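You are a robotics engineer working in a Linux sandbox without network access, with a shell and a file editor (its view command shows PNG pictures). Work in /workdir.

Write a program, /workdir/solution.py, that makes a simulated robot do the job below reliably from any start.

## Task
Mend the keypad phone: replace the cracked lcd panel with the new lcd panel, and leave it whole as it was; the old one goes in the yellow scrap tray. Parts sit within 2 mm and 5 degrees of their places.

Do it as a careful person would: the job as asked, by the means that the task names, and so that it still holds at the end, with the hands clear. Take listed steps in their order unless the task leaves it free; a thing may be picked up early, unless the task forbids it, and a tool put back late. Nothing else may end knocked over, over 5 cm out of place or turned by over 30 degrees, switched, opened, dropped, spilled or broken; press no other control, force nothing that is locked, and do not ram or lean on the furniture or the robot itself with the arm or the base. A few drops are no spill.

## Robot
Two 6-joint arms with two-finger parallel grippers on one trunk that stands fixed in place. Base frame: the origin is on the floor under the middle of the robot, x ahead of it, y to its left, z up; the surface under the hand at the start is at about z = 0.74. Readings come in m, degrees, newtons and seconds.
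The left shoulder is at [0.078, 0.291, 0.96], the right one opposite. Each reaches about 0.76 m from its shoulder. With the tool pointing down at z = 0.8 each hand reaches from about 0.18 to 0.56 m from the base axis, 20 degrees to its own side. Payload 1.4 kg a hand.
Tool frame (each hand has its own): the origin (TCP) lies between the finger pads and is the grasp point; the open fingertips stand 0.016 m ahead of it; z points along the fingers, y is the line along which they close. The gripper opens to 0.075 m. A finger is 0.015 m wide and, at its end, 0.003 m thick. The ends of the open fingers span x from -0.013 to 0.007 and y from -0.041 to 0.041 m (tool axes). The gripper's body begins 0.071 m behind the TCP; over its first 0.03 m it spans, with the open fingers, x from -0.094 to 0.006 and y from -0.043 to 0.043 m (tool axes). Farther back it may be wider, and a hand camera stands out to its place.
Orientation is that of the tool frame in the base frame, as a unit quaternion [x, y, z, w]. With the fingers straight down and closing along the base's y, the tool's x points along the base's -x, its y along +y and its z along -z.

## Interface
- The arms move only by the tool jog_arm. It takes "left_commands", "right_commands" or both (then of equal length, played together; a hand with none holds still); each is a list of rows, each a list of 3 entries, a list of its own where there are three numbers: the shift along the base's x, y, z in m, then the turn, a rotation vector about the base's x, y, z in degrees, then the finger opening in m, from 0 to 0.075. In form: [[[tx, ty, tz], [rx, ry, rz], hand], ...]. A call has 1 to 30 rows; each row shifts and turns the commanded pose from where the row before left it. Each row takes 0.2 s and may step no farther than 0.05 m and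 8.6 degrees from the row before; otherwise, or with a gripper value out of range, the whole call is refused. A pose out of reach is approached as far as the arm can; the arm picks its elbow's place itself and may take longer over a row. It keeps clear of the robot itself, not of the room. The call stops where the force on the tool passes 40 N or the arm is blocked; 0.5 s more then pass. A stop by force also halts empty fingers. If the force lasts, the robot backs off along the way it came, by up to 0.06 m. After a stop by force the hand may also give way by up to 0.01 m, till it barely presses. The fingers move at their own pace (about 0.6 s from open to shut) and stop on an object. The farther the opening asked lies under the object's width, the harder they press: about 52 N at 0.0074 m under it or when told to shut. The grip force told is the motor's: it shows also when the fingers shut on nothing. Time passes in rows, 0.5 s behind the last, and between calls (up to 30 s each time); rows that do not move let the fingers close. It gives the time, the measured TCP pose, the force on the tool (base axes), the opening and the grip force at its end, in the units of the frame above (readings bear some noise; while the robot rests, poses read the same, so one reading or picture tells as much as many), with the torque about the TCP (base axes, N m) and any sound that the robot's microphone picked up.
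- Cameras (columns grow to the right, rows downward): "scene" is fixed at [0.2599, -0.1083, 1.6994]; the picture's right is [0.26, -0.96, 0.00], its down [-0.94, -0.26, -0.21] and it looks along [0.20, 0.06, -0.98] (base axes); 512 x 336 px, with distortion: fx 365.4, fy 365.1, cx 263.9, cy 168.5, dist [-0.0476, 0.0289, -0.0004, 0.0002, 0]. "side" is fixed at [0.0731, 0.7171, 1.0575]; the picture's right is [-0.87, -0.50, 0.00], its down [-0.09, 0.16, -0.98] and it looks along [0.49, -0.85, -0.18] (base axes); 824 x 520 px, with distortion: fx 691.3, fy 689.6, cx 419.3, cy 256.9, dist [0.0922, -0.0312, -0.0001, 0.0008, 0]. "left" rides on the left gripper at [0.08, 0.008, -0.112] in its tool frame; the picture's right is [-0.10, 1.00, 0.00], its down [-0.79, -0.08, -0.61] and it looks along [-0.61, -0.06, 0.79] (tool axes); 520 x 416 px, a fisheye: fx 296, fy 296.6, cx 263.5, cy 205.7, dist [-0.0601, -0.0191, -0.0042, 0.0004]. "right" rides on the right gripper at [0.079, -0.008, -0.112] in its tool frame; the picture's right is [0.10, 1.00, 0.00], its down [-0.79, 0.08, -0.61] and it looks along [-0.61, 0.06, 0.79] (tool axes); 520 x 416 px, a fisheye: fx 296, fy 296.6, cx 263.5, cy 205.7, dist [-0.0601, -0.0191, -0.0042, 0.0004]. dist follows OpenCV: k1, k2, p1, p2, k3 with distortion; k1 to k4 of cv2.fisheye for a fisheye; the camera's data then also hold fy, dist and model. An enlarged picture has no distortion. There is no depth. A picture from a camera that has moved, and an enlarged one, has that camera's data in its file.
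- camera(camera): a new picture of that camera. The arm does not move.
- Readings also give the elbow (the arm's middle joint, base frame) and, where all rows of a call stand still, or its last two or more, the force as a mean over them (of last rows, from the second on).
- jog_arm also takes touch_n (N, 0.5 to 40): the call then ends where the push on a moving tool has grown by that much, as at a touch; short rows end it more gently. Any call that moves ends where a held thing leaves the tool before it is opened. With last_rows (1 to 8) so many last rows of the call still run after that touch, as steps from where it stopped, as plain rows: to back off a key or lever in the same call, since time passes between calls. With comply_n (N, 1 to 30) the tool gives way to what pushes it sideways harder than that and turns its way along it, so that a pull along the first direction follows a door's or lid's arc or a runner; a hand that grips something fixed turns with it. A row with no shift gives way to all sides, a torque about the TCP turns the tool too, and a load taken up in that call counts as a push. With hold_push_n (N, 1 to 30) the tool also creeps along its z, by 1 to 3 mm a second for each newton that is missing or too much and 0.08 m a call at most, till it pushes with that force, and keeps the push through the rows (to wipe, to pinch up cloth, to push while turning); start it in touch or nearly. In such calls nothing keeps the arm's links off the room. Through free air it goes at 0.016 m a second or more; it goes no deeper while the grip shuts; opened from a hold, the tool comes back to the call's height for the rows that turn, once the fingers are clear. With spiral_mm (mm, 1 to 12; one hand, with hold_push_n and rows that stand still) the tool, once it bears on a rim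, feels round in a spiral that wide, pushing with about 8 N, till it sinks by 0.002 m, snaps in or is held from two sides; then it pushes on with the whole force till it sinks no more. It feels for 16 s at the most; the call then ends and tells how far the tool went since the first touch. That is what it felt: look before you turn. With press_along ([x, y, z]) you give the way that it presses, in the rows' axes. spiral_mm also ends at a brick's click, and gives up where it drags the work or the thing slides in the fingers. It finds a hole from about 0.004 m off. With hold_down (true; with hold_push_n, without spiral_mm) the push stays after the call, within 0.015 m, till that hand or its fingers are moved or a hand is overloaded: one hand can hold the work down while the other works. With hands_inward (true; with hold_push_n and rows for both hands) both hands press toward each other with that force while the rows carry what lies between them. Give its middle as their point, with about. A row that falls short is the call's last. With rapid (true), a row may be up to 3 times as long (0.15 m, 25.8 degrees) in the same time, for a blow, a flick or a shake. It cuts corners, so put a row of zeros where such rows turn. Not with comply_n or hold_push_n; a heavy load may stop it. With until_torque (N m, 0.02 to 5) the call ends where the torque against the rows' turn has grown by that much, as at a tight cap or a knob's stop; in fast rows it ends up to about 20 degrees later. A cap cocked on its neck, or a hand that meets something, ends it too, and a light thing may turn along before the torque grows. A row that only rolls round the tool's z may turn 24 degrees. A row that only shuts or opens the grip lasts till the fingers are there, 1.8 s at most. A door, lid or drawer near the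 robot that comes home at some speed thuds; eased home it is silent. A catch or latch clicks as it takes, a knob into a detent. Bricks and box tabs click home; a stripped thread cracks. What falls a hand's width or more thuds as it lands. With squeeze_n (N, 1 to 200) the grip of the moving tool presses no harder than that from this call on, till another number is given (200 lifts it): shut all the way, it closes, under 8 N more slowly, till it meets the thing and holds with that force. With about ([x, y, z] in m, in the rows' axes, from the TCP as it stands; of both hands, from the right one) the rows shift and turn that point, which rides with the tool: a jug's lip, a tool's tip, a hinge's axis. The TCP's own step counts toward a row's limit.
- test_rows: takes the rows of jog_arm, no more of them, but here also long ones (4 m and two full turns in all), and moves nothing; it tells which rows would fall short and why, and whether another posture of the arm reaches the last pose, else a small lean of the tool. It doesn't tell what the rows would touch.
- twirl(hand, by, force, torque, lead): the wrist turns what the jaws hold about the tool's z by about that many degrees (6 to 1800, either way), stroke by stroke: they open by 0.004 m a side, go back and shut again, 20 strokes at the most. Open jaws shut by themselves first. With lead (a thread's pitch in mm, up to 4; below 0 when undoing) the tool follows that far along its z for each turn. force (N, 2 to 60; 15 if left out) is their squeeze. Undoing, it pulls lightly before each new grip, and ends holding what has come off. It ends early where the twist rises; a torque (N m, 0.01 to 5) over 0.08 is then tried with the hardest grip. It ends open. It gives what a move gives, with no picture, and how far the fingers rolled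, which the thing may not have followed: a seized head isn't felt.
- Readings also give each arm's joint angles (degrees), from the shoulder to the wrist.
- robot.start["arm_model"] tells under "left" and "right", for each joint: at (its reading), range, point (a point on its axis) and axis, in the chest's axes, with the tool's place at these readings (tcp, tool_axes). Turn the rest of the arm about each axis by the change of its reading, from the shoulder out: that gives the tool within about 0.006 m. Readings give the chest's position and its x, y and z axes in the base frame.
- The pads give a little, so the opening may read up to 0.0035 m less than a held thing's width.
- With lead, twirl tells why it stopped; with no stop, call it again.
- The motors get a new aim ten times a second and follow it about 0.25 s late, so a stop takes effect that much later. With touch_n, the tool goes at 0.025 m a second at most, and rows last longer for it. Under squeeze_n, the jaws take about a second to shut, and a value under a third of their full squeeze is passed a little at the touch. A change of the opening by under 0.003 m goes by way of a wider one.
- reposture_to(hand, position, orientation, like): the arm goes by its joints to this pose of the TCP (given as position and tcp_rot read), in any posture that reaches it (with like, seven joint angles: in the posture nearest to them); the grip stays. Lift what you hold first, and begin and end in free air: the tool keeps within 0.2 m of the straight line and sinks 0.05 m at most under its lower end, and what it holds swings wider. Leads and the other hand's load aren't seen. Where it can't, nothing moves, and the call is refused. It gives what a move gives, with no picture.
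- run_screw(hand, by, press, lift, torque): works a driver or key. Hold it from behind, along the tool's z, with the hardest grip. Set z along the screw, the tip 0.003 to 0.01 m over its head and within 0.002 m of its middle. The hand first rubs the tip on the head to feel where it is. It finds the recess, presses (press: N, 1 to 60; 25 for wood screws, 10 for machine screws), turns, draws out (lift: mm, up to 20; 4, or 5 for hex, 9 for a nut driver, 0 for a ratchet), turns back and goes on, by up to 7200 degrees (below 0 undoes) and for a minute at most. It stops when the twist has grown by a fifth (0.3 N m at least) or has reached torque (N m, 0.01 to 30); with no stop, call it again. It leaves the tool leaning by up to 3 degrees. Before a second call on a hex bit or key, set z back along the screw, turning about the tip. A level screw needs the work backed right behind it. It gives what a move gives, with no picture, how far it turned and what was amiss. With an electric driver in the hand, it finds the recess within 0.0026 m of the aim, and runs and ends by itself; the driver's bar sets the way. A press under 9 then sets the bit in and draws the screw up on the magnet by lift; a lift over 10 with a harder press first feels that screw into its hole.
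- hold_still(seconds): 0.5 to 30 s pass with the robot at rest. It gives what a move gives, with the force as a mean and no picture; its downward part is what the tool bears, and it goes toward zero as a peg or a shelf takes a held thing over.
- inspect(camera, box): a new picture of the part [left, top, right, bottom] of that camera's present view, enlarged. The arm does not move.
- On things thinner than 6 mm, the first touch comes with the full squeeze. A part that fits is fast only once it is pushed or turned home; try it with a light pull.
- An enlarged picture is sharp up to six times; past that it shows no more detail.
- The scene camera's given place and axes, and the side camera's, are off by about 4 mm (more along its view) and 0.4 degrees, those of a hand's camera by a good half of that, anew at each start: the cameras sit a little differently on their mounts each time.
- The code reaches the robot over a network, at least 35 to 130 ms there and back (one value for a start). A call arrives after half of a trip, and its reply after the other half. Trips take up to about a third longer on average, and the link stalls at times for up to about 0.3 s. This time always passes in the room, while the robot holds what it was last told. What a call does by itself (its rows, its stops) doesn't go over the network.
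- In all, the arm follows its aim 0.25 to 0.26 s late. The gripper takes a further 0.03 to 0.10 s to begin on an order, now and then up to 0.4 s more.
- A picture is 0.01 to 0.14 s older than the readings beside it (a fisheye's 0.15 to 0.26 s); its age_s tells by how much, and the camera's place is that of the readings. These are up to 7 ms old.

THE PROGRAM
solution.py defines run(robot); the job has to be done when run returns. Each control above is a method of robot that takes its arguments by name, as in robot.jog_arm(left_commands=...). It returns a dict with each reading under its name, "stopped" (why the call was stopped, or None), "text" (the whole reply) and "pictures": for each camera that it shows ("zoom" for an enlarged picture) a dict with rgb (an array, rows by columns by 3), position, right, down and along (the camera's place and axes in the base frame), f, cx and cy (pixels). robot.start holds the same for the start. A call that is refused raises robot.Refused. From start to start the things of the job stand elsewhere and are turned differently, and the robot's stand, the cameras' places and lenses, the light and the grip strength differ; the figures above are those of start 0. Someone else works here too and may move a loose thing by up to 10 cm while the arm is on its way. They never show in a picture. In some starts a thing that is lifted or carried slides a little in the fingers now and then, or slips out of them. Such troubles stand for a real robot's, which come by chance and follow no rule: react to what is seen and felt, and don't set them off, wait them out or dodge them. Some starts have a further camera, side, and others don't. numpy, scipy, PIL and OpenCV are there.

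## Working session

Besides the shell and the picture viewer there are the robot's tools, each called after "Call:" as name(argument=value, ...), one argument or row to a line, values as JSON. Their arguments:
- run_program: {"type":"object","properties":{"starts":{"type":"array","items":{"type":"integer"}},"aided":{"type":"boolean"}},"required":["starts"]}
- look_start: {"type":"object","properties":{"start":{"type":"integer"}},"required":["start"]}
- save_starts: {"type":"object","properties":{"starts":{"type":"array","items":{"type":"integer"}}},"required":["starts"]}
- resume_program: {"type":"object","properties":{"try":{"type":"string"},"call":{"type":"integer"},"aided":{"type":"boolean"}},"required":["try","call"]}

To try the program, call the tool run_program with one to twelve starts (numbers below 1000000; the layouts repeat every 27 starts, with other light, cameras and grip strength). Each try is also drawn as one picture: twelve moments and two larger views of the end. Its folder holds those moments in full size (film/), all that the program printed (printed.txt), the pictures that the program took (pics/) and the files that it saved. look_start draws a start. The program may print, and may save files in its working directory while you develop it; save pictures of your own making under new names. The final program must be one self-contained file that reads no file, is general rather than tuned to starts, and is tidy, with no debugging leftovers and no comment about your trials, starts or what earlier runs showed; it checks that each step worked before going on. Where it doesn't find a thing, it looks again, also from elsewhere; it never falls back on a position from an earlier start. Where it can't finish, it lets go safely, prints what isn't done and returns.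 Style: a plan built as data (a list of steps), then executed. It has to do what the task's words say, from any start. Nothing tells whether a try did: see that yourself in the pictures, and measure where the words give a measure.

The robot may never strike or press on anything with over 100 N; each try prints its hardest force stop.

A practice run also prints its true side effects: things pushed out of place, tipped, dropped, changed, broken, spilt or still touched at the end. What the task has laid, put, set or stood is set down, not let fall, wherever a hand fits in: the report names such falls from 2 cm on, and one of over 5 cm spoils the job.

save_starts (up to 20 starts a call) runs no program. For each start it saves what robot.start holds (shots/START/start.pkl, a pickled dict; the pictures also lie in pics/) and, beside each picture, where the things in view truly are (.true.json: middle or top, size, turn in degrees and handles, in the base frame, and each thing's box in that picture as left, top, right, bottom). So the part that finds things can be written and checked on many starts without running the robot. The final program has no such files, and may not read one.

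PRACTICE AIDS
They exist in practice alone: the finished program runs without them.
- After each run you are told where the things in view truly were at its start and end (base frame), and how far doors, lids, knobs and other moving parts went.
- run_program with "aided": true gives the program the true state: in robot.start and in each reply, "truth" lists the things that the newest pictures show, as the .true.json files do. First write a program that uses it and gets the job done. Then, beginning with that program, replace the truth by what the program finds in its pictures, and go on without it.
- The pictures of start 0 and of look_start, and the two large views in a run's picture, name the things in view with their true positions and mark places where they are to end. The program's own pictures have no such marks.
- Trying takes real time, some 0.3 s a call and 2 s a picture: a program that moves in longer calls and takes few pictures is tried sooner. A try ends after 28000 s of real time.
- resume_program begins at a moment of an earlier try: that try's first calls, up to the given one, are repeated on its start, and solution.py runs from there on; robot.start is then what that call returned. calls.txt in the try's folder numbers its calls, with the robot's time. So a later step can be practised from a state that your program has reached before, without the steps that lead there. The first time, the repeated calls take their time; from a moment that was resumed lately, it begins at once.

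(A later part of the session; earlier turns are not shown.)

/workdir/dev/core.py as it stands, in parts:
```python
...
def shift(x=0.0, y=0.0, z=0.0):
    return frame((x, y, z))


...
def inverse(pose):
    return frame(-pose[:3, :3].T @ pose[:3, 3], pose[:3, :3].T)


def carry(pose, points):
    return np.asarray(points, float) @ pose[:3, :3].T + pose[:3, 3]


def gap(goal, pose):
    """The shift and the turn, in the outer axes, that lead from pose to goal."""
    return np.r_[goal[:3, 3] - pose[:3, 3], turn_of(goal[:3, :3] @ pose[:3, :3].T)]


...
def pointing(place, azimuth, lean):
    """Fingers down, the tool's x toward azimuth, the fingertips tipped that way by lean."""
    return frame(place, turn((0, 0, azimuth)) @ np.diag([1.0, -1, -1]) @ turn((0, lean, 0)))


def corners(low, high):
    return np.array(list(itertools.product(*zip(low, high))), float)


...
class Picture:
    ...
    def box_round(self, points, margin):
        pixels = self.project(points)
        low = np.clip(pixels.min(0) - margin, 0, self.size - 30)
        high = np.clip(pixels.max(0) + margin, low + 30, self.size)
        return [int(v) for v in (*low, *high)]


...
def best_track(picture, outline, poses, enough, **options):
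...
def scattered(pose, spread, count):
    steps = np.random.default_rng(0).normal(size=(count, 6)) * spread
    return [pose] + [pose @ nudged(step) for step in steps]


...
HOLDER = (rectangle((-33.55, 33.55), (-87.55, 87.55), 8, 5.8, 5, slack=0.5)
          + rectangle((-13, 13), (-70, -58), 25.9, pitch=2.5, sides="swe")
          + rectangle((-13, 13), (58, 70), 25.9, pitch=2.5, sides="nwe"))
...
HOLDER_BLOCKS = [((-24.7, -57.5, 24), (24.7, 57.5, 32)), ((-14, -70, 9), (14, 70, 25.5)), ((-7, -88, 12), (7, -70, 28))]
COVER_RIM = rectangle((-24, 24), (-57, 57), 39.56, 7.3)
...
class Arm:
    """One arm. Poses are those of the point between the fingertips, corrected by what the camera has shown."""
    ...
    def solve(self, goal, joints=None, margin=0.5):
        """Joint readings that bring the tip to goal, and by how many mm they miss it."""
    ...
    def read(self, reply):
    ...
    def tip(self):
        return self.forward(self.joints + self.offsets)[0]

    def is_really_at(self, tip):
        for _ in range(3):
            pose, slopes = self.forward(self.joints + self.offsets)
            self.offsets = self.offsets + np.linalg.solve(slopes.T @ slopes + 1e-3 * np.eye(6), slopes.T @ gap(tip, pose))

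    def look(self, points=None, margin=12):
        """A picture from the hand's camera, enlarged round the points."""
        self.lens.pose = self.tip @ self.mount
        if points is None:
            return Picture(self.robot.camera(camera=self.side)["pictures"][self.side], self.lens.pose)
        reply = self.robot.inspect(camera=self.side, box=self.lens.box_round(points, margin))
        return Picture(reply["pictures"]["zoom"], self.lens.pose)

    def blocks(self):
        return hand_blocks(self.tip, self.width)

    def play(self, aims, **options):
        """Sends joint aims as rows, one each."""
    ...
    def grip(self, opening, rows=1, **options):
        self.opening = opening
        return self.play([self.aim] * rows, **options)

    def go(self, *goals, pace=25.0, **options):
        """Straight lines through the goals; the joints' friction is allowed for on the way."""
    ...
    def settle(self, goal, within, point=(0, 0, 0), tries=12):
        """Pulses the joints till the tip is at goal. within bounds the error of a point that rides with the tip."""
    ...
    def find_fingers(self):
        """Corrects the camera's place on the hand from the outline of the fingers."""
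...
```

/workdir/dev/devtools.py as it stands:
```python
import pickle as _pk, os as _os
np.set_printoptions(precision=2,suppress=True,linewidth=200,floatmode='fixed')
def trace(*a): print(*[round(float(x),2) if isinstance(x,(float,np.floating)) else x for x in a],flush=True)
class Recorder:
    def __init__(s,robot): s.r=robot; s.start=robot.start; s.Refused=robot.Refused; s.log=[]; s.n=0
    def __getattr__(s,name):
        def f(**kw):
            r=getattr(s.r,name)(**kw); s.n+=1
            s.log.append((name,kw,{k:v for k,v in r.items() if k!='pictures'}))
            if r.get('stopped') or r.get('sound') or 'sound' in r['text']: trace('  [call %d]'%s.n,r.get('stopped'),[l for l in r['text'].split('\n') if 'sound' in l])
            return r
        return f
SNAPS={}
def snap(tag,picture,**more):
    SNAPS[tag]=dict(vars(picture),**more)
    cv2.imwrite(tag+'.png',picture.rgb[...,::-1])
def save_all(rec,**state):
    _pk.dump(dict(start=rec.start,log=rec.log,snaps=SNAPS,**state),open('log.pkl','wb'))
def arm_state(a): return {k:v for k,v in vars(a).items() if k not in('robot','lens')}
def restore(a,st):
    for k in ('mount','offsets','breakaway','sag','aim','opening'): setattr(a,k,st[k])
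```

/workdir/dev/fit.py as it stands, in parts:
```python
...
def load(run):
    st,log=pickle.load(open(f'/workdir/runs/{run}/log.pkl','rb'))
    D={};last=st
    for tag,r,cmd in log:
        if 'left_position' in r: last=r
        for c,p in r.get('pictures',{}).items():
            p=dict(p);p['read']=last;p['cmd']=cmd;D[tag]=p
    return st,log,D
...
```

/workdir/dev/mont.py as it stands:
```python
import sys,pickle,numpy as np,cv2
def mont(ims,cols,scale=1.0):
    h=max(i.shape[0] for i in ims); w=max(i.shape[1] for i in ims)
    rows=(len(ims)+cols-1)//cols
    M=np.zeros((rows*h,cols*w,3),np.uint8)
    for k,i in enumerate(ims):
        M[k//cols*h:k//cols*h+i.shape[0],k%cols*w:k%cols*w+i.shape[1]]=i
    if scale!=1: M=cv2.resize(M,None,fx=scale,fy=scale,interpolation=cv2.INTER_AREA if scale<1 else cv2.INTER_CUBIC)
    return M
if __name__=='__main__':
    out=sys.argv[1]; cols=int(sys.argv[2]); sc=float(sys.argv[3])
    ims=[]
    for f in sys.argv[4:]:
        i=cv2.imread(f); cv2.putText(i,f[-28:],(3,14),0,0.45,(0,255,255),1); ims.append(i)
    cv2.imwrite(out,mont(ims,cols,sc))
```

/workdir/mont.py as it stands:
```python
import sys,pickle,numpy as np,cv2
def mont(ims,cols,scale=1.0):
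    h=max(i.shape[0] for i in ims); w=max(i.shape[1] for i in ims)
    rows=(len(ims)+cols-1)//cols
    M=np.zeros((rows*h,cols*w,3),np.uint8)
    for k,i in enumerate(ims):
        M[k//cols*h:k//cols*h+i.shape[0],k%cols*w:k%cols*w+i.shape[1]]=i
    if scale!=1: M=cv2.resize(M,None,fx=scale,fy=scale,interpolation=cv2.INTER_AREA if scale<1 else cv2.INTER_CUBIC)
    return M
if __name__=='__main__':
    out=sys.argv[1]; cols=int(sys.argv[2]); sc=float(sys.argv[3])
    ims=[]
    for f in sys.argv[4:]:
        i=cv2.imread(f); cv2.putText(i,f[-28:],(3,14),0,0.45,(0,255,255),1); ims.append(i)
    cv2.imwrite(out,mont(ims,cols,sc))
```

```bash
cd /workdir; grep -v pulse runs/010_start0/printed.txt | head -50;  grep pulse runs/010_start0/printed.txt | sed -n 20,55p
```

```text
fingers left 0.97 [-2.54  3.18  2.40 -0.08 -0.04  0.06] [0.06 0.04 0.13 0.06 0.08 0.08]
a 0.96 corr [-0.96  1.20 -5.26  3.12  1.10 -0.09] off [ 0.84  2.36 -4.14  3.56  2.72  0.68]
go [ 5.41 -2.52  6.77 -0.39 -1.44 -0.10]
s0_0 0.97 corr [-1.23  1.38  0.03  0.10  0.03  0.16] off [ 0.76  1.92 -3.36  3.26  2.82  0.75]
settled True [ 0.15 -0.05  0.11  0.19  0.37 -0.00] true [ 1.38 -1.43  0.08  0.08  0.33 -0.16]
s0_1 0.98 corr [-0.14 -0.13  0.15 -0.03  0.03 -0.01] off [ 0.76  1.91 -3.36  3.29  2.78  0.75]
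settled True [ 0.08 -0.06  0.58  0.36  0.68 -0.18] true [ 0.22  0.06  0.43  0.39  0.65 -0.17]
go [ 3.46 -1.94  1.30 -0.15 -0.69 -0.08]
s1_0 0.98 corr [ 0.05  0.01 -0.12  0.01 -0.01 -0.02] off [ 0.76  1.93 -3.37  3.28  2.79  0.73]
settled True [-0.08 -0.21  0.62  0.22  0.13 -0.13] true [-0.13 -0.23  0.74  0.21  0.14 -0.11]
s1_1 0.99 corr [ 0.14 -0.09 -0.02 -0.01 -0.02  0.01] off [ 0.77  1.95 -3.40  3.27  2.79  0.74]
settled True [ 0.11 -0.04  0.58  0.29  0.09 -0.10] true [-0.04  0.05  0.60  0.30  0.11 -0.10]
go [ 4.07 -0.74  4.29 -0.25 -0.96  0.13]
s2_0 0.97 corr [ 0.34 -0.01  0.25 -0.05 -0.03  0.01] off [ 0.74  1.98 -3.49  3.29  2.74  0.73]
settled True [-0.25 -0.19  0.65 -0.24 -0.17  0.03] true [-0.59 -0.18  0.40 -0.19 -0.14  0.02]
s2_1 0.97 corr [ 0.33  0.45 -0.30  0.06  0.02  0.08] off [ 0.70  2.06 -3.60  3.34  2.79  0.78]
settled True [-0.11  0.15  0.03 -0.08 -0.17  0.13] true [-0.44 -0.30  0.33 -0.14 -0.19  0.04]
s2_2 0.97 corr [-0.33 -0.15  0.17  0.01 -0.04 -0.08] off [ 0.73  1.96 -3.44  3.26  2.81  0.72]
settled True [ 0.18 -0.19 -0.01  0.19 -0.48 -0.03] true [ 0.51 -0.04 -0.19  0.19 -0.44  0.05]
go [ 4.56 -1.39  1.54 -0.37 -0.68  0.03]
s3_0 0.98 corr [-0.38  0.01 -0.35  0.06  0.03 -0.02] off [ 0.76  1.93 -3.33  3.22  2.86  0.73]
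settled True [-0.14 -0.04 -0.43 -0.06  0.37  0.01] true [ 0.24 -0.05 -0.09 -0.12  0.34  0.03]
go [ 4.46 -0.74 -0.65 -0.41 -0.67  0.04]
s4_0 0.96 corr [-0.18  0.60  0.03 -0.04  0.05  0.14] off [ 0.68  1.84 -3.15  3.16  2.81  0.79]
settled True [0.13 0.09 0.41 0.04 0.50 0.06] true [ 0.31 -0.51  0.38  0.09  0.45 -0.08]
s4_1 0.98 corr [-0.26 -0.11  0.07 -0.03  0.04 -0.06] off [ 0.69  1.83 -3.15  3.20  2.76  0.73]
settled True [0.09 0.08 0.18 0.29 0.52 0.04] true [0.35 0.19 0.10 0.32 0.48 0.10]
s4_2 0.97 corr [ 0.03  0.04  0.07  0.07 -0.03  0.00] off [ 0.71  1.81 -3.15  3.21  2.84  0.75]
settled True [-0.03 -0.04  0.43  0.22  0.53 -0.10] true [-0.07 -0.09  0.36  0.15  0.56 -0.11]
go [ 4.32 -1.76  3.95 -0.37 -1.00 -0.08]
s5_0 0.97 corr [ 0.09 -1.18 -0.21 -0.07 -0.00 -0.06] off [ 0.81  1.94 -3.32  3.22  2.78  0.81]
settled True [-0.09 -0.06 -0.20  0.14 -0.12  0.10] true [-0.19  1.12  0.01  0.21 -0.12  0.15]
s5_1 0.98 corr [ 0.63  1.31  0.28 -0.03 -0.02  0.06] off [ 0.64  1.95 -3.40  3.28  2.75  0.69]
settled False [-1.13  0.78 -0.87  0.56 -0.02  0.08] true [-1.75 -0.53 -1.15  0.59  0.01  0.03]
s5_2 0.98 corr [-0.18 -0.13 -0.34  0.04  0.03  0.04] off [ 0.67  1.95 -3.34  3.24  2.78  0.76]
settled True [ 0.18  0.08  0.06  0.31 -0.29  0.03] true [ 0.36  0.21  0.41  0.27 -0.31 -0.01]
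{1: array([0.83, 2.70, 0.93, 1.49, 1.00, 0.97]), -1: array([0.94, 3.17, 2.45, 1.09, 1.35, 0.79])}
   pulse [ 0.34  0.44  0.48  0.21  0.12 -0.04] [-0.06  0.00  0.00  0.00  0.00  0.00] [-0.08  0.03 -0.01 -0.03 -0.00  0.00]
   pulse [-0.13 -0.23  0.74  0.21  0.14 -0.11] [ 0.00  0.00  0.00  0.00 -0.09 -0.09] [ 0.01 -0.02  0.03  0.04 -0.09 -0.20]
   pulse [0.36 0.01 0.60 0.28 0.12 0.10] [0.00 0.00 0.00 0.00 0.00 0.24] [-0.01 -0.00 -0.00 -0.01 -0.00  0.19]
   pulse [ 4.07 -0.74  4.29 -0.25 -0.96  0.13] [-0.10  0.00 -0.77  0.00 -0.21  0.00] [-0.05 -0.03 -1.40  0.01 -0.22 -0.01]
   pulse [-3.03  1.29 -2.85  0.32  0.37  0.10] [0.00 0.00 0.51 0.17 0.16 0.07] [-0.09  0.02  0.73  0.42  0.12  0.08]
   pulse [ 1.88 -1.22  1.04 -0.09 -0.75 -0.08] [ 0.00  0.00  0.00 -0.51 -0.24 -0.07] [ 0.01  0.04 -0.02 -0.34 -0.18 -0.16]
   pulse [ 0.78 -0.25  0.90  0.17 -0.45  0.10] [ 0.00  0.00 -0.15  0.00  0.00  0.06] [-0.03  0.01 -0.51 -0.02 -0.02  0.09]
   pulse [-2.00  0.23 -1.49  0.32  0.04 -0.02] [ 0.00  0.00  0.37  0.00 -0.08 -0.07] [ 0.01 -0.02  0.62  0.02  0.01 -0.01]
   pulse [ 1.18 -0.52  1.29  0.16 -0.56 -0.00] [ 0.00  0.00 -0.25  0.00 -0.06  0.00] [ 0.02 -0.01 -0.02 -0.00 -0.08  0.01]
   pulse [ 1.18 -0.11  1.03  0.25 -0.56  0.01] [ 0.00  0.00 -0.23  0.00  0.07  0.00] [ 0.03  0.00 -0.43 -0.03  0.08  0.01]
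   pulse [-1.03  0.47 -0.87  0.29 -0.10  0.03] [0.09 0.00 0.00 0.25 0.33 0.08] [0.12 0.02 0.14 0.02 0.50 0.09]
   pulse [-0.59 -0.18  0.40 -0.19 -0.14  0.02] [ 0.00  0.00  0.00  0.12 -0.12  0.00] [-0.00 -0.04  0.09  0.32 -0.19  0.01]
   pulse [ 1.24 -0.09  0.38 -0.09 -0.56  0.02] [ 0.00  0.00  0.00 -0.29  0.06  0.00] [ 0.04  0.01  0.01 -0.20 -0.01 -0.02]
   pulse [ 0.62  0.43  0.37 -0.04 -0.37  0.08] [-0.06  0.00  0.00 -0.10  0.00  0.00] [-0.04 -0.04 -0.03 -0.11 -0.01  0.00]
   pulse [-0.23  0.30 -0.16  0.01 -0.20  0.04] [0.00 0.00 0.00 0.07 0.08 0.00] [ 0.01 -0.01  0.01  0.01  0.21 -0.00]
   pulse [-0.31 -0.26  0.06 -0.19 -0.15  0.04] [ 0.00  0.00  0.00  0.00 -0.11 -0.09] [ 0.01  0.01  0.00 -0.00 -0.29  0.00]
   pulse [ 0.02  0.69 -0.24  0.09 -0.24  0.06] [ 0.00  0.00  0.00  0.00  0.22 -0.05] [-0.01  0.00 -0.00 -0.01  0.18 -0.08]
   pulse [-0.44 -0.30  0.33 -0.14 -0.19  0.04] [ 0.00  0.00  0.00  0.08 -0.14  0.00] [ 0.08  0.02  0.01  0.30 -0.07  0.09]
   pulse [ 1.14  0.19  0.58 -0.15 -0.55  0.03] [-0.10  0.00  0.00 -0.23 -0.15 -0.08] [-0.17  0.01 -0.03 -0.54 -0.22 -0.10]
   pulse [-1.57 -0.02 -0.01  0.20 -0.04 -0.03] [ 0.00  0.00  0.00  0.34 -0.12 -0.06] [ 0.00  0.00  0.03  0.43 -0.10 -0.01]
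   pulse [ 0.42 -0.20  0.18  0.18 -0.51 -0.01] [ 0.00  0.00  0.00 -0.12  0.00 -0.05] [-0.02  0.00 -0.00 -0.20  0.01 -0.11]
   pulse [-0.39 -0.16  0.11  0.22 -0.29  0.07] [ 0.00  0.00  0.00  0.09 -0.08  0.05] [ 0.03 -0.00 -0.01  0.49 -0.11  0.01]
   pulse [ 1.77 -0.13  0.07  0.21 -0.78  0.10] [ 0.00  0.00  0.00 -0.39  0.11  0.08] [-0.01  0.02 -0.07 -0.27  0.02  0.00]
   pulse [ 0.30  0.12 -0.20  0.28 -0.47  0.08] [0.00 0.00 0.00 0.00 0.07 0.16] [-0.01  0.00  0.01  0.00  0.08  0.11]
   pulse [ 4.56 -1.39  1.54 -0.37 -0.68  0.03] [ 0.00  0.00 -0.28 -0.75 -0.04  0.07] [ 0.03  0.02 -0.37 -0.59 -0.12  0.01]
   pulse [ 0.52  0.37 -0.40 -0.00  0.18  0.05] [ 0.00  0.00  0.00 -0.08  0.16  0.06] [-0.05 -0.06  0.10 -0.01  0.13  0.11]
   pulse [ 0.48 -0.45 -0.28 -0.13  0.17 -0.10] [ 0.00  0.00  0.00 -0.15 -0.09 -0.08] [ 0.02 -0.01 -0.01 -0.39  0.01 -0.13]
   pulse [-1.01  0.18 -0.60 -0.03  0.59  0.04] [0.00 0.00 0.00 0.24 0.00 0.00] [-0.01  0.01  0.01  0.20 -0.03  0.03]
   pulse [ 4.46 -0.74 -0.65 -0.41 -0.67  0.04] [ 0.00  0.00  0.00 -1.03  0.17  0.09] [-0.01 -0.06 -0.03 -0.56  0.20  0.18]
   pulse [ 1.52 -0.63 -1.24 -0.44 -0.03 -0.15] [ 0.00  0.00  0.27 -0.75 -0.06 -0.10] [ 0.12 -0.01  0.52 -0.77 -0.11 -0.12]
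   pulse [ 1.75  0.76  0.65 -0.26  0.21  0.09] [-0.21  0.00  0.00 -0.29 -0.20 -0.07] [-0.20  0.00  0.00 -0.60 -0.20 -0.08]
   pulse [-1.21  0.38  0.11  0.09  0.75 -0.03] [0.00 0.00 0.00 0.30 0.00 0.00] [ 0.02  0.01  0.01  0.10 -0.01  0.00]
   pulse [-0.64  0.44  0.29  0.07  0.63 -0.01] [0.00 0.00 0.00 0.18 0.07 0.00] [ 0.00 -0.04  0.16  0.38  0.19 -0.01]
   pulse [ 1.49 -0.72  1.17 -0.26  0.20 -0.01] [ 0.00  0.00 -0.28  0.00 -0.10  0.06] [ 0.01  0.01  0.02 -0.09 -0.17  0.12]
   pulse [ 1.38 -0.05  1.09 -0.08  0.19 -0.10] [ 0.00  0.00 -0.25  0.00  0.10 -0.08] [ 0.08  0.00 -0.16  0.02  0.17 -0.02]
   pulse [ 0.77  0.29  0.58 -0.21  0.37 -0.01] [-0.13  0.00  0.00 -0.13 -0.22 -0.10] [-0.14  0.00 -0.01 -0.21 -0.29  0.01]
```

```bash
cd /workdir; python3 - <<'E'
s=open('dev/devtools.py').read()
s=s.replace("def trace(*a): print(*[round(float(x),2) if isinstance(x,(float,np.floating)) else x for x in a],flush=True)",
"""_TF=[]
def trace(*a):
    if not _TF: _TF.append(open('trace.txt','w'))
    print(*[round(float(x),2) if isinstance(x,(float,np.floating)) else x for x in a],flush=True,file=_TF[0])""")
s+='''
def resume_state(run,name='L'):
    return _pk.load(open('/workdir/runs/%s/log.pkl'%run,'rb'))[name]
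def show(a,tag=''): trace(tag,'n',a.robot.n,'tip',a.tip[:3,3],'aim-q',a.aim-a.joints,'F',a.force,'w',a.width,a.reply[a.side+'_grip_force'])
'''
open('dev/devtools.py','w').write(s)
E
cat > dev/ehead.py <<'E'
def run(robot):
    rec=Recorder(robot); st={}
    try: main(rec,st)
    finally: save_all(rec,**{k:arm_state(v) for k,v in st.items()})
F=shift(530,92,740)
TOPB=[((-24.5,-57.5,24),(24.5,57.5,39.4))]
def sync(L,tag,first=False,cover=False,blocks=(),pts=None):
    p=L.look(carry(F,corners((-36,-90,0),(36,90,30))) if pts is None else pts)
    fit=best_track(p,HOLDER+COVER_RIM if cover else HOLDER,scattered(F,(4,4,4,2,2,2),30 if first else 3),0.8,own=HOLDER_BLOCKS+TOPB*cover,blocks=L.blocks()+list(blocks),reaches=(24,16,10,6,3,2,2) if first else (12,8,5,3,2,2))
    t=L.tip
    if fit.share>0.5: L.is_really_at(F@inverse(fit.pose)@t)
    p.pose=L.tip@L.mount; snap(tag,p,tip=L.tip,width=L.width)
    trace(tag,fit.share,fit.count,'corr',gap(L.tip,t))
def zoom(L,tag,lo,hi,M=None):
    p=L.look(carry(F if M is None else M,corners(lo,hi)),4); snap(tag,p,tip=L.tip,width=L.width)
def fixed(robot,cam,tag,lo,hi,M=None):
    P=Picture(START['pictures'][cam]); p=Picture(robot.inspect(camera=cam,box=P.box_round(carry(F if M is None else M,corners(lo,hi)),5))['pictures']['zoom']); snap(tag,p)
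START=_pk.load(open('/workdir/shots/0/start.pkl','rb'))
FINE=(0.4,0.4,0.7,0.6,0.8,0.4)
MID=(0.8,1.5,1.0,1.0,1.2,0.7)
E
cat > dev/e2.py <<'E'
def main(robot,st):
    L=st['L']=Arm(robot,'left'); R=st['R']=Arm(robot,'right')
    L.go(pointing((250,200,850),180,0)); L.find_fingers()
    L.opening=64
    L.go(pointing((530,160,880),270,12),pointing((530,92,850),270,12)); sync(L,'a',True,True)
    G=F@pointing((0,0,30),270,12)
    L.go(shift(z=20)@G); L.settle(shift(z=20)@G,MID); sync(L,'b',cover=True)
    L.go(shift(z=2)@G,pace=8); L.settle(G,MID); sync(L,'c',cover=True); L.settle(G,FINE); show(L,'at')
    L.grip(0,6,squeeze_n=25); show(L,'gripped'); sync(L,'d',cover=True)
    fixed(robot,'side','s1',(-30,-60,20),(30,60,60))
    t=L.tip; q=L.aim
    for k in range(1,9):
        q,_=L.solve(shift(z=8*k)@t); L.play([q,q]); show(L,'lift')
        if L.tip[2,3]>t[2,3]+25: break
    sync(L,'e'); fixed(robot,'side','s2',(-30,-60,20),(30,60,70))
E
cat > mk.sh <<'E'
#!/bin/bash
# dev build: core + dev tools + experiment
cd /workdir; cat src/[a-y]_*.py dev/devtools.py > dev/core.py; cat dev/core.py "$@" > solution.py; python3 -c "import ast;ast.parse(open('solution.py').read())"
E
./mk.sh dev/ehead.py dev/e2.py
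```

```text
(no output)
```

Call:
run_program(
  starts=[0],
)

```text
start 0: the program ran to its end; ended at 28 s after 27 calls; force stops 0; side effects: kp rear is still touched; kp cover is still touched; picture: runs/011_start0/film.png
truly, at the start (base frame, m): new lcd panel middle [0.549, -0.059, 0.742], turned -57.0 degrees; front housing middle [0.53, 0.092, 0.768], turned -90.0 degrees; rear housing middle [0.53, 0.092, 0.772], turned -90.0 degrees; red back cover middle [0.53, 0.092, 0.777], turned -90.0 degrees; scrap tray top [0.396, 0.026, 0.744], turned 2.0 degrees; yellow scrap tray middle [0.396, 0.026, 0.752], turned 2.0 degrees; purple cell middle [0.455, -0.233, 0.772], turned 98.0 degrees; purple cell middle [0.505, -0.233, 0.772], turned -90.0 degrees; purple cell middle [0.455, -0.283, 0.772], turned 145.0 degrees; purple cell middle [0.505, -0.283, 0.772], turned -43.0 degrees; purple cell middle [0.455, -0.333, 0.772], turned -168.0 degrees; purple cell middle [0.505, -0.333, 0.772], turned 4.0 degrees; purple cell middle [0.455, -0.383, 0.772], turned -121.0 degrees; purple cell middle [0.505, -0.383, 0.772], turned 51.0 degrees; blue control board middle [0.59, -0.308, 0.755], turned -92.0 degrees
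truly, at the end (base frame, m): new lcd panel middle [0.549, -0.059, 0.742], turned -57.0 degrees; green main board middle [0.53, 0.092, 0.771], turned -90.0 degrees; tiny loudspeaker middle [0.53, 0.054, 0.772], turned -90.0 degrees; camera module middle [0.53, 0.073, 0.773], turned -90.0 degrees; front housing middle [0.53, 0.092, 0.768], turned -90.0 degrees; rear housing middle [0.523, 0.094, 0.802], turned -90.0 degrees; red back cover middle [0.523, 0.094, 0.806], turned -90.0 degrees; cracked lcd panel middle [0.53, 0.068, 0.767], turned -90.0 degrees; scrap tray top [0.396, 0.026, 0.744], turned 2.0 degrees; yellow scrap tray middle [0.396, 0.026, 0.752], turned 2.0 degrees; leaflet middle [0.769, -0.001, 0.873], turned -79.0 degrees; purple cell middle [0.455, -0.233, 0.772], turned 98.0 degrees; purple cell middle [0.505, -0.233, 0.772], turned -90.0 degrees; purple cell middle [0.455, -0.283, 0.772], turned 145.0 degrees; purple cell middle [0.505, -0.283, 0.772], turned -43.0 degrees; purple cell middle [0.455, -0.333, 0.772], turned -168.0 degrees
```

```bash
cd /workdir/runs/011_start0; grep -v pulse trace.txt; python3 ../../mont.py ../../v/m.jpg 2 0.9 s1.png d.png s2.png e.png
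```

```text
fingers left 0.97 [-2.54  3.18  2.40 -0.08 -0.04  0.06] [0.06 0.04 0.13 0.06 0.08 0.08]
a 0.95 241 corr [-1.26  1.16 -5.36  3.19  1.10 -0.16]
b 0.95 229 corr [-1.12  1.58  0.32  0.01  0.01  0.24]
c 0.9 188 corr [ 0.39  0.86  0.40 -0.01 -0.01  0.08]
at n 15 tip [530.00  92.16 770.20] aim-q [-0.01 -0.01  0.01  0.00 -0.07  0.01] F [ 0.40 -0.50  0.60] w 64.0 0.0
gripped n 16 tip [530.29  92.15 770.09] aim-q [ 0.00 -0.02 -0.00  0.09 -0.07  0.00] F [-0.70 -0.50 -0.40] w 47.7 25.6
d 0.93 138 corr [-0.26 -0.53  0.30  0.04 -0.01 -0.07]
lift n 19 tip [529.83  91.63 770.94] aim-q [-0.01 -0.65 -0.52  1.15 -0.00  0.00] F [-0.50 -0.20 -1.30] w 47.7 25.9
lift n 20 tip [529.22  92.05 771.27] aim-q [ 0.02 -1.30 -1.09  2.20  0.00  0.01] F [-0.90 -0.40 -3.50] w 47.7 25.8
lift n 21 tip [528.64  92.06 771.89] aim-q [-0.03 -1.89 -1.67  3.23 -0.11  0.00] F [-1.70 -0.60 -7.10] w 47.7 25.5
lift n 22 tip [523.19  93.83 780.11] aim-q [-0.00 -2.21 -0.80  0.88 -0.13  0.00] F [ 0.30 -0.40 -2.30] w 47.7 25.4
lift n 23 tip [521.58  94.30 785.55] aim-q [ 0.00 -2.29 -1.24  1.01 -0.12  0.01] F [ 0.60  0.30 -2.00] w 47.7 25.5
lift n 24 tip [522.60  94.22 794.27] aim-q [ 0.02 -2.25 -1.14  0.98 -0.14  0.02] F [-0.60 -0.10 -2.90] w 47.7 25.7
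lift n 25 tip [522.34  94.33 802.19] aim-q [ 0.03 -2.09 -1.45  1.10 -0.11  0.02] F [-0.80 -0.30 -3.30] w 47.7 26.0
e 0.52 83 corr [ 0.73 -0.69 -2.49 -0.10  0.05 -0.05]
```

View /workdir/v/m.jpg

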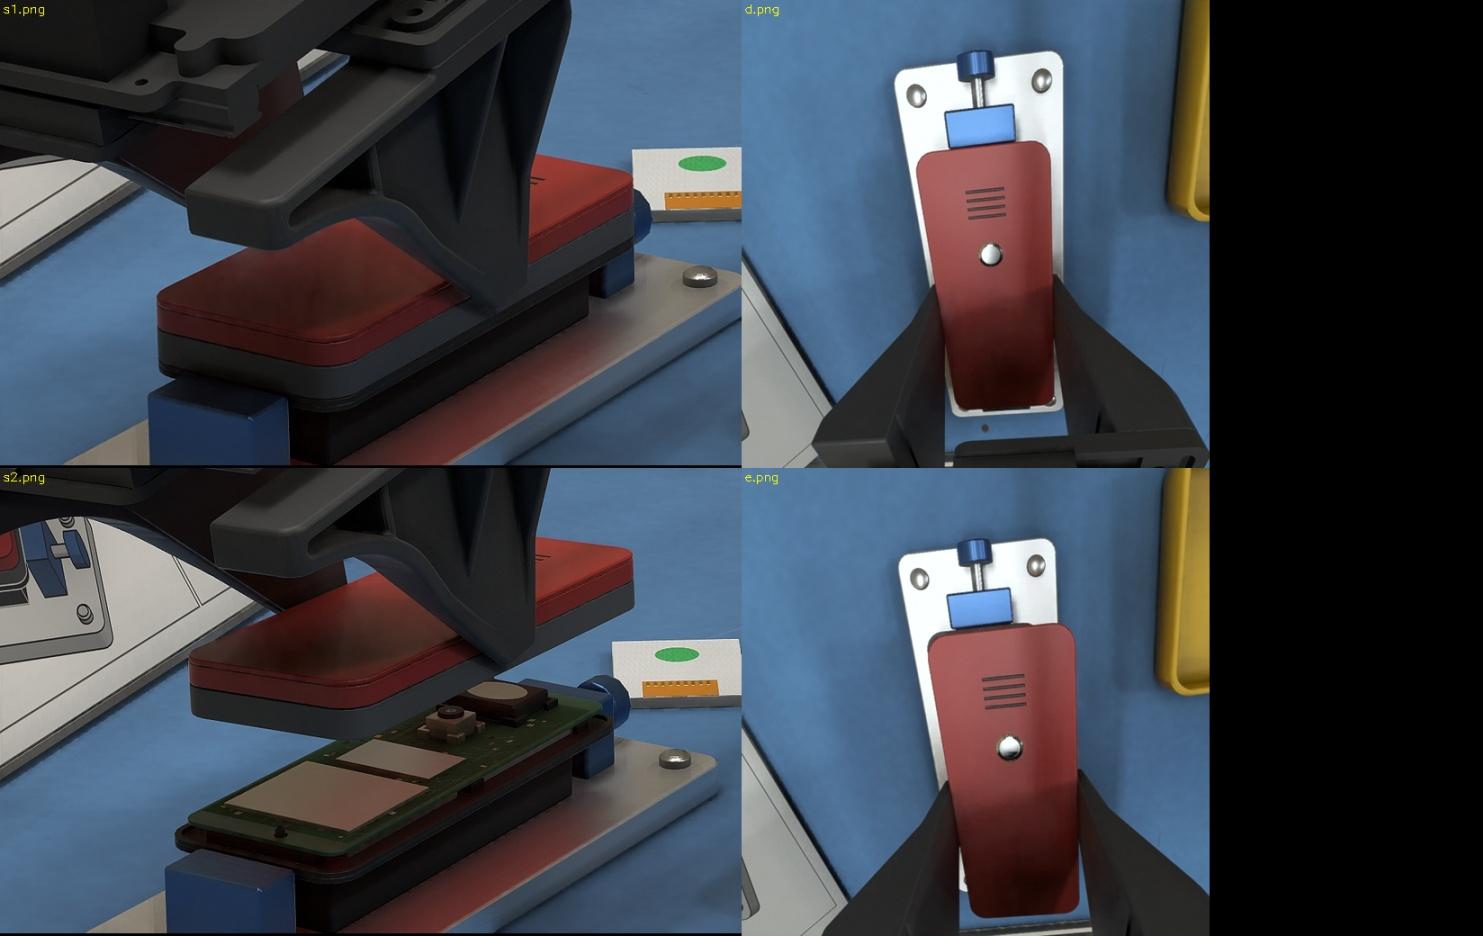

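```bash
cd /workdir && ls && cat mk.sh && cat src/a_geom.py src/b_vision.py
```

```text
dev
dump.py
mk.sh
mont.py
pics
runs
shots
solution.py
src
start0
v
#!/bin/bash
# dev build: core + dev tools + experiment
cd /workdir; cat src/[a-y]_*.py dev/devtools.py > dev/core.py; cat dev/core.py "$@" > solution.py; python3 -c "import ast;ast.parse(open('solution.py').read())"
import itertools

import cv2
import numpy as np
from scipy.ndimage import gaussian_filter1d
from scipy.spatial.transform import Rotation

cv2.setNumThreads(1)


# ---------------------------------------------------------------- geometry (mm, 4 x 4 poses)

def turn(vector):
    """Rotation matrix of a rotation vector in degrees."""
    return cv2.Rodrigues(np.radians(np.asarray(vector, float)))[0]


def turn_of(matrix):
    return np.degrees(Rotation.from_matrix(matrix[:3, :3]).as_rotvec())


def frame(place=(0, 0, 0), axes=None):
    pose = np.eye(4)
    pose[:3, 3] = place
    if axes is not None:
        pose[:3, :3] = axes
    return pose


def shift(x=0.0, y=0.0, z=0.0):
    return frame((x, y, z))


def spin(x=0.0, y=0.0, z=0.0):
    return frame(axes=turn((x, y, z)))


def nudged(step):
    return frame(step[:3], turn(step[3:]))


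def inverse(pose):
    return frame(-pose[:3, :3].T @ pose[:3, 3], pose[:3, :3].T)


def carry(pose, points):
    return np.asarray(points, float) @ pose[:3, :3].T + pose[:3, 3]


def gap(goal, pose):
    """The shift and the turn, in the outer axes, that lead from pose to goal."""
    return np.r_[goal[:3, 3] - pose[:3, 3], turn_of(goal[:3, :3] @ pose[:3, :3].T)]


def moved(pose, step):
    return frame(pose[:3, 3] + step[:3], turn(step[3:]) @ pose[:3, :3])


def heading(pose):
    return np.degrees(np.arctan2(pose[1, 0], pose[0, 0]))


def tilt(pose):
    return np.degrees(np.arccos(np.clip(pose[2, 2], -1, 1)))


def level(pose):
    return frame(pose[:3, 3], turn((0, 0, heading(pose))))


def squared(axes):
    u, _, v = np.linalg.svd(np.array(axes, float))
    return u @ v


def pointing(place, azimuth, lean):
    """Fingers down, the tool's x toward azimuth, the fingertips tipped that way by lean."""
    return frame(place, turn((0, 0, azimuth)) @ np.diag([1.0, -1, -1]) @ turn((0, lean, 0)))


def corners(low, high):
    return np.array(list(itertools.product(*zip(low, high))), float)


# ---------------------------------------------------------------- pictures

class Picture:
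    def __init__(self, data, pose=None):
        self.rgb = np.asarray(data["rgb"])
        self.size = np.array(self.rgb.shape[1::-1])
        self.focal = np.array([data["f"], data.get("fy", data["f"])])
        self.centre = np.array([data["cx"], data["cy"]])
        self.lens, self.dist = data.get("model"), data.get("dist")
        axes = squared(np.array([data["right"], data["down"], data["along"]]).T)
        self.pose = frame(np.array(data["position"]) * 1000, axes) if pose is None else pose

    def pixels(self, seen):
        """Pixels of points given in the camera's frame."""
        flat = seen[:, :2] / np.maximum(seen[:, 2:], 1e-3)
        if self.lens == "fisheye":
            radius = np.hypot(seen[:, 0], seen[:, 1]) + 1e-9
            angle = np.arctan2(radius, seen[:, 2])
            bent = angle * np.polyval([*self.dist[::-1], 1], angle ** 2)
            flat = seen[:, :2] * (bent / radius)[:, None]
        elif self.lens:
            k1, k2, _, _, k3 = self.dist
            flat = flat * np.polyval([k3, k2, k1, 1], np.minimum((flat ** 2).sum(1), 1.5))[:, None]
        return flat * self.focal + self.centre

    def project(self, points):
        return self.pixels(carry(inverse(self.pose), points))

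    def holds(self, pixels, margin=3):
        return ((pixels > margin) & (pixels < self.size - 1 - margin)).all(1)

    def sample(self, pixels):
        pixels = pixels.astype(np.float32)
        return cv2.remap(self.rgb.astype(np.float32), pixels[..., 0], pixels[..., 1], cv2.INTER_LINEAR,
                         borderMode=cv2.BORDER_REPLICATE)

    def box_round(self, points, margin):
        pixels = self.project(points)
        low = np.clip(pixels.min(0) - margin, 0, self.size - 30)
        high = np.clip(pixels.max(0) + margin, low + 30, self.size)
        return [int(v) for v in (*low, *high)]


class Outline:
    """Points on a thing's edges, each with the edge's direction and its outward side."""

    def __init__(self, points, along, outward, slack):
        self.points, self.along, self.outward = (np.array(v, float) for v in (points, along, outward))
        self.slack = np.broadcast_to(slack, len(self.points))

    def __add__(self, other):
        return Outline(*(np.concatenate([a, b]) for a, b in zip(vars(self).values(), vars(other).values())))

    def only(self, chosen):
        return Outline(*(v[chosen] for v in vars(self).values()))

    def at(self, pose):
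        axes = pose[:3, :3].T
        return Outline(carry(pose, self.points), self.along @ axes, self.outward @ axes, self.slack)


def flat_outline(points, outward, z, slack):
    outward = np.c_[np.array(outward, float), np.zeros(len(points))]
    return Outline(np.c_[np.array(points, float), np.full(len(points), z)], np.cross((0, 0, 1), outward), outward, slack)


def rectangle(xs, ys, z, radius=0.0, pitch=4.0, sides="nsew", slack=0.1):
    """The rim of a level face. slack tells how far the wall under it may face the camera."""
    points, outward = [], []
    inset = max(radius, 0.7)
    for side, normal, edge, span in (("s", (0, -1), ys[0], xs), ("n", (0, 1), ys[1], xs),
                                     ("w", (-1, 0), xs[0], ys), ("e", (1, 0), xs[1], ys)):
        if side in sides:
            count = max(2, round((span[1] - span[0] - 2 * inset) / pitch))
            for t in np.linspace(span[0] + inset, span[1] - inset, 2 * count + 1)[1::2]:
                points.append((t, edge) if side in "ns" else (edge, t))
                outward.append(normal)
    for i, j in itertools.product((0, 1), repeat=2):
        if radius > 2 and "we"[i] in sides and "sn"[j] in sides:
            sign = np.array([2 * i - 1, 2 * j - 1])
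            for angle in np.radians((15, 45, 75)):
                normal = sign * (np.cos(angle), np.sin(angle))
                points.append((xs[i], ys[j]) + radius * (normal - sign))
                outward.append(normal)
    return flat_outline(points, outward, z, slack)


def circle(x, y, z, radius, count=12, slack=1.0):
    angles = np.arange(count) * 2 * np.pi / count
    normals = np.c_[np.cos(angles), np.sin(angles)]
    return flat_outline((x, y) + radius * normals, normals, z, slack)


def screened(eye, points, blocks):
    """Which points lie behind one of the blocks (pose, low corner, high corner) as seen from eye."""
    hidden = np.zeros(len(points), bool)
    for pose, low, high in blocks:
        start = carry(inverse(pose), points)
        way = carry(inverse(pose), eye) - start + 1e-9
        near, far = (low - start) / way, (high - start) / way
        enter, leave = np.minimum(near, far).max(1), np.maximum(near, far).min(1)
        hidden |= (enter < leave) & (enter > 0.002) & (enter < 1)
    return hidden


def find_edges(picture, pixels, normals, reach):
    """How far along each normal the likeliest colour edge lies, and how strong it is."""
    steps = np.arange(-reach - 2, reach + 2.01, 0.25)
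    line = pixels[:, None] + normals[:, None] * steps[None, :, None]
    across = normals[:, None, ::-1] * (-1.5, 1.5)
    profile = sum(picture.sample(line + k * across) for k in (-1, 0, 1)) / 3
    slope = 4 * np.linalg.norm(gaussian_filter1d(profile, 2.5, axis=1, order=1), axis=2)
    peak = np.zeros(slope.shape, bool)
    peak[:, 8:-8] = (slope[:, 8:-8] >= slope[:, 7:-9]) & (slope[:, 8:-8] > slope[:, 9:-7])
    best = np.clip((peak * np.sqrt(slope) * np.exp(-0.5 * (steps / reach) ** 2)).argmax(1), 1, len(steps) - 2)
    rows = np.arange(len(pixels))
    before, at, after = (slope[rows, best + k] for k in (-1, 0, 1))
    between = np.clip(0.5 * (before - after) / np.minimum(before - 2 * at + after, -1e-6), -1, 1)
    return steps[best] + 0.25 * between, at * peak[rows, best]


class Fit:
    def __init__(self, pose, share, count, spread):
        self.pose, self.share, self.count, self.spread = pose, share, count, spread


LOOSE = (30, 30, 30, 15, 15, 15)


def track(picture, outline, pose, reaches=(12, 8, 5, 3, 2, 2), blocks=(), own=(), doubt=LOOSE, prior=None):
    """Fits an outline to the picture's edges, starting from pose (in the frame of picture.pose).

    blocks hide it; own are blocks in its own frame; doubt is how far it may be from prior."""
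    prior = pose if prior is None else prior
    eye, view = picture.pose[:3, 3], inverse(picture.pose)
    firmness = 0.5 / np.array(doubt, float)
    result = Fit(pose, 0.0, 0, np.array(doubt, float))
    for reach in reaches:
        placed = outline.at(pose)
        sight = eye - placed.points
        facing = (sight * placed.outward).sum(1) / np.linalg.norm(sight, axis=1)
        pixels = picture.project(placed.points)
        covers = [*blocks, *((pose, low, high) for low, high in own)]
        shown = (facing < outline.slack) & picture.holds(pixels) & ~screened(eye, placed.points, covers)
        if shown.sum() < 8:
            return Fit(pose, 0.0, 0, np.array(doubt, float))
        points, pixels = outline.points[shown], pixels[shown]
        tangents = picture.project(placed.points[shown] + 0.05 * placed.along[shown]) - pixels
        normals = tangents[:, ::-1] * (1, -1) / (np.linalg.norm(tangents, axis=1)[:, None] + 1e-9)
        offsets, strength = find_edges(picture, pixels, normals, reach)
        edges = pixels + normals * offsets[:, None]

        def misfit(trial):
            return ((picture.pixels(carry(view @ trial, points)) - edges) * normals).sum(1)

        errors = misfit(pose)
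        slopes = np.array([(misfit(pose @ nudged(0.01 * axis)) - errors) / 0.01 for axis in np.eye(6)]).T
        away = inverse(prior) @ pose
        away = np.r_[away[:3, 3], turn_of(away)]
        step = np.zeros(6)
        for scale in np.geomspace(reach, max(0.3, reach / 6), 6):
            weights = (strength > 3) / (1 + ((errors + slopes @ step) / scale) ** 2)
            normal = slopes.T @ (slopes * weights[:, None]) + np.diag(firmness ** 2)
            step = -np.linalg.solve(normal, slopes.T @ (weights * errors) + firmness ** 2 * away)
        pose = pose @ nudged(step)
        good = (np.abs(misfit(pose)) < 0.7) & (strength > 3)
        result = Fit(pose, good.mean(), good.sum(), 0.5 * np.sqrt(np.diag(np.linalg.inv(normal))))
    return result


def best_track(picture, outline, poses, enough, **options):
    best = None
    for pose in poses:
        fit = track(picture, outline, pose, **options)
        if best is None or fit.count > best.count:
            best = fit
        if fit.share > enough:
            return fit
    return best


def scattered(pose, spread, count):
    steps = np.random.default_rng(0).normal(size=(count, 6)) * spread
    return [pose] + [pose @ nudged(step) for step in steps]
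```

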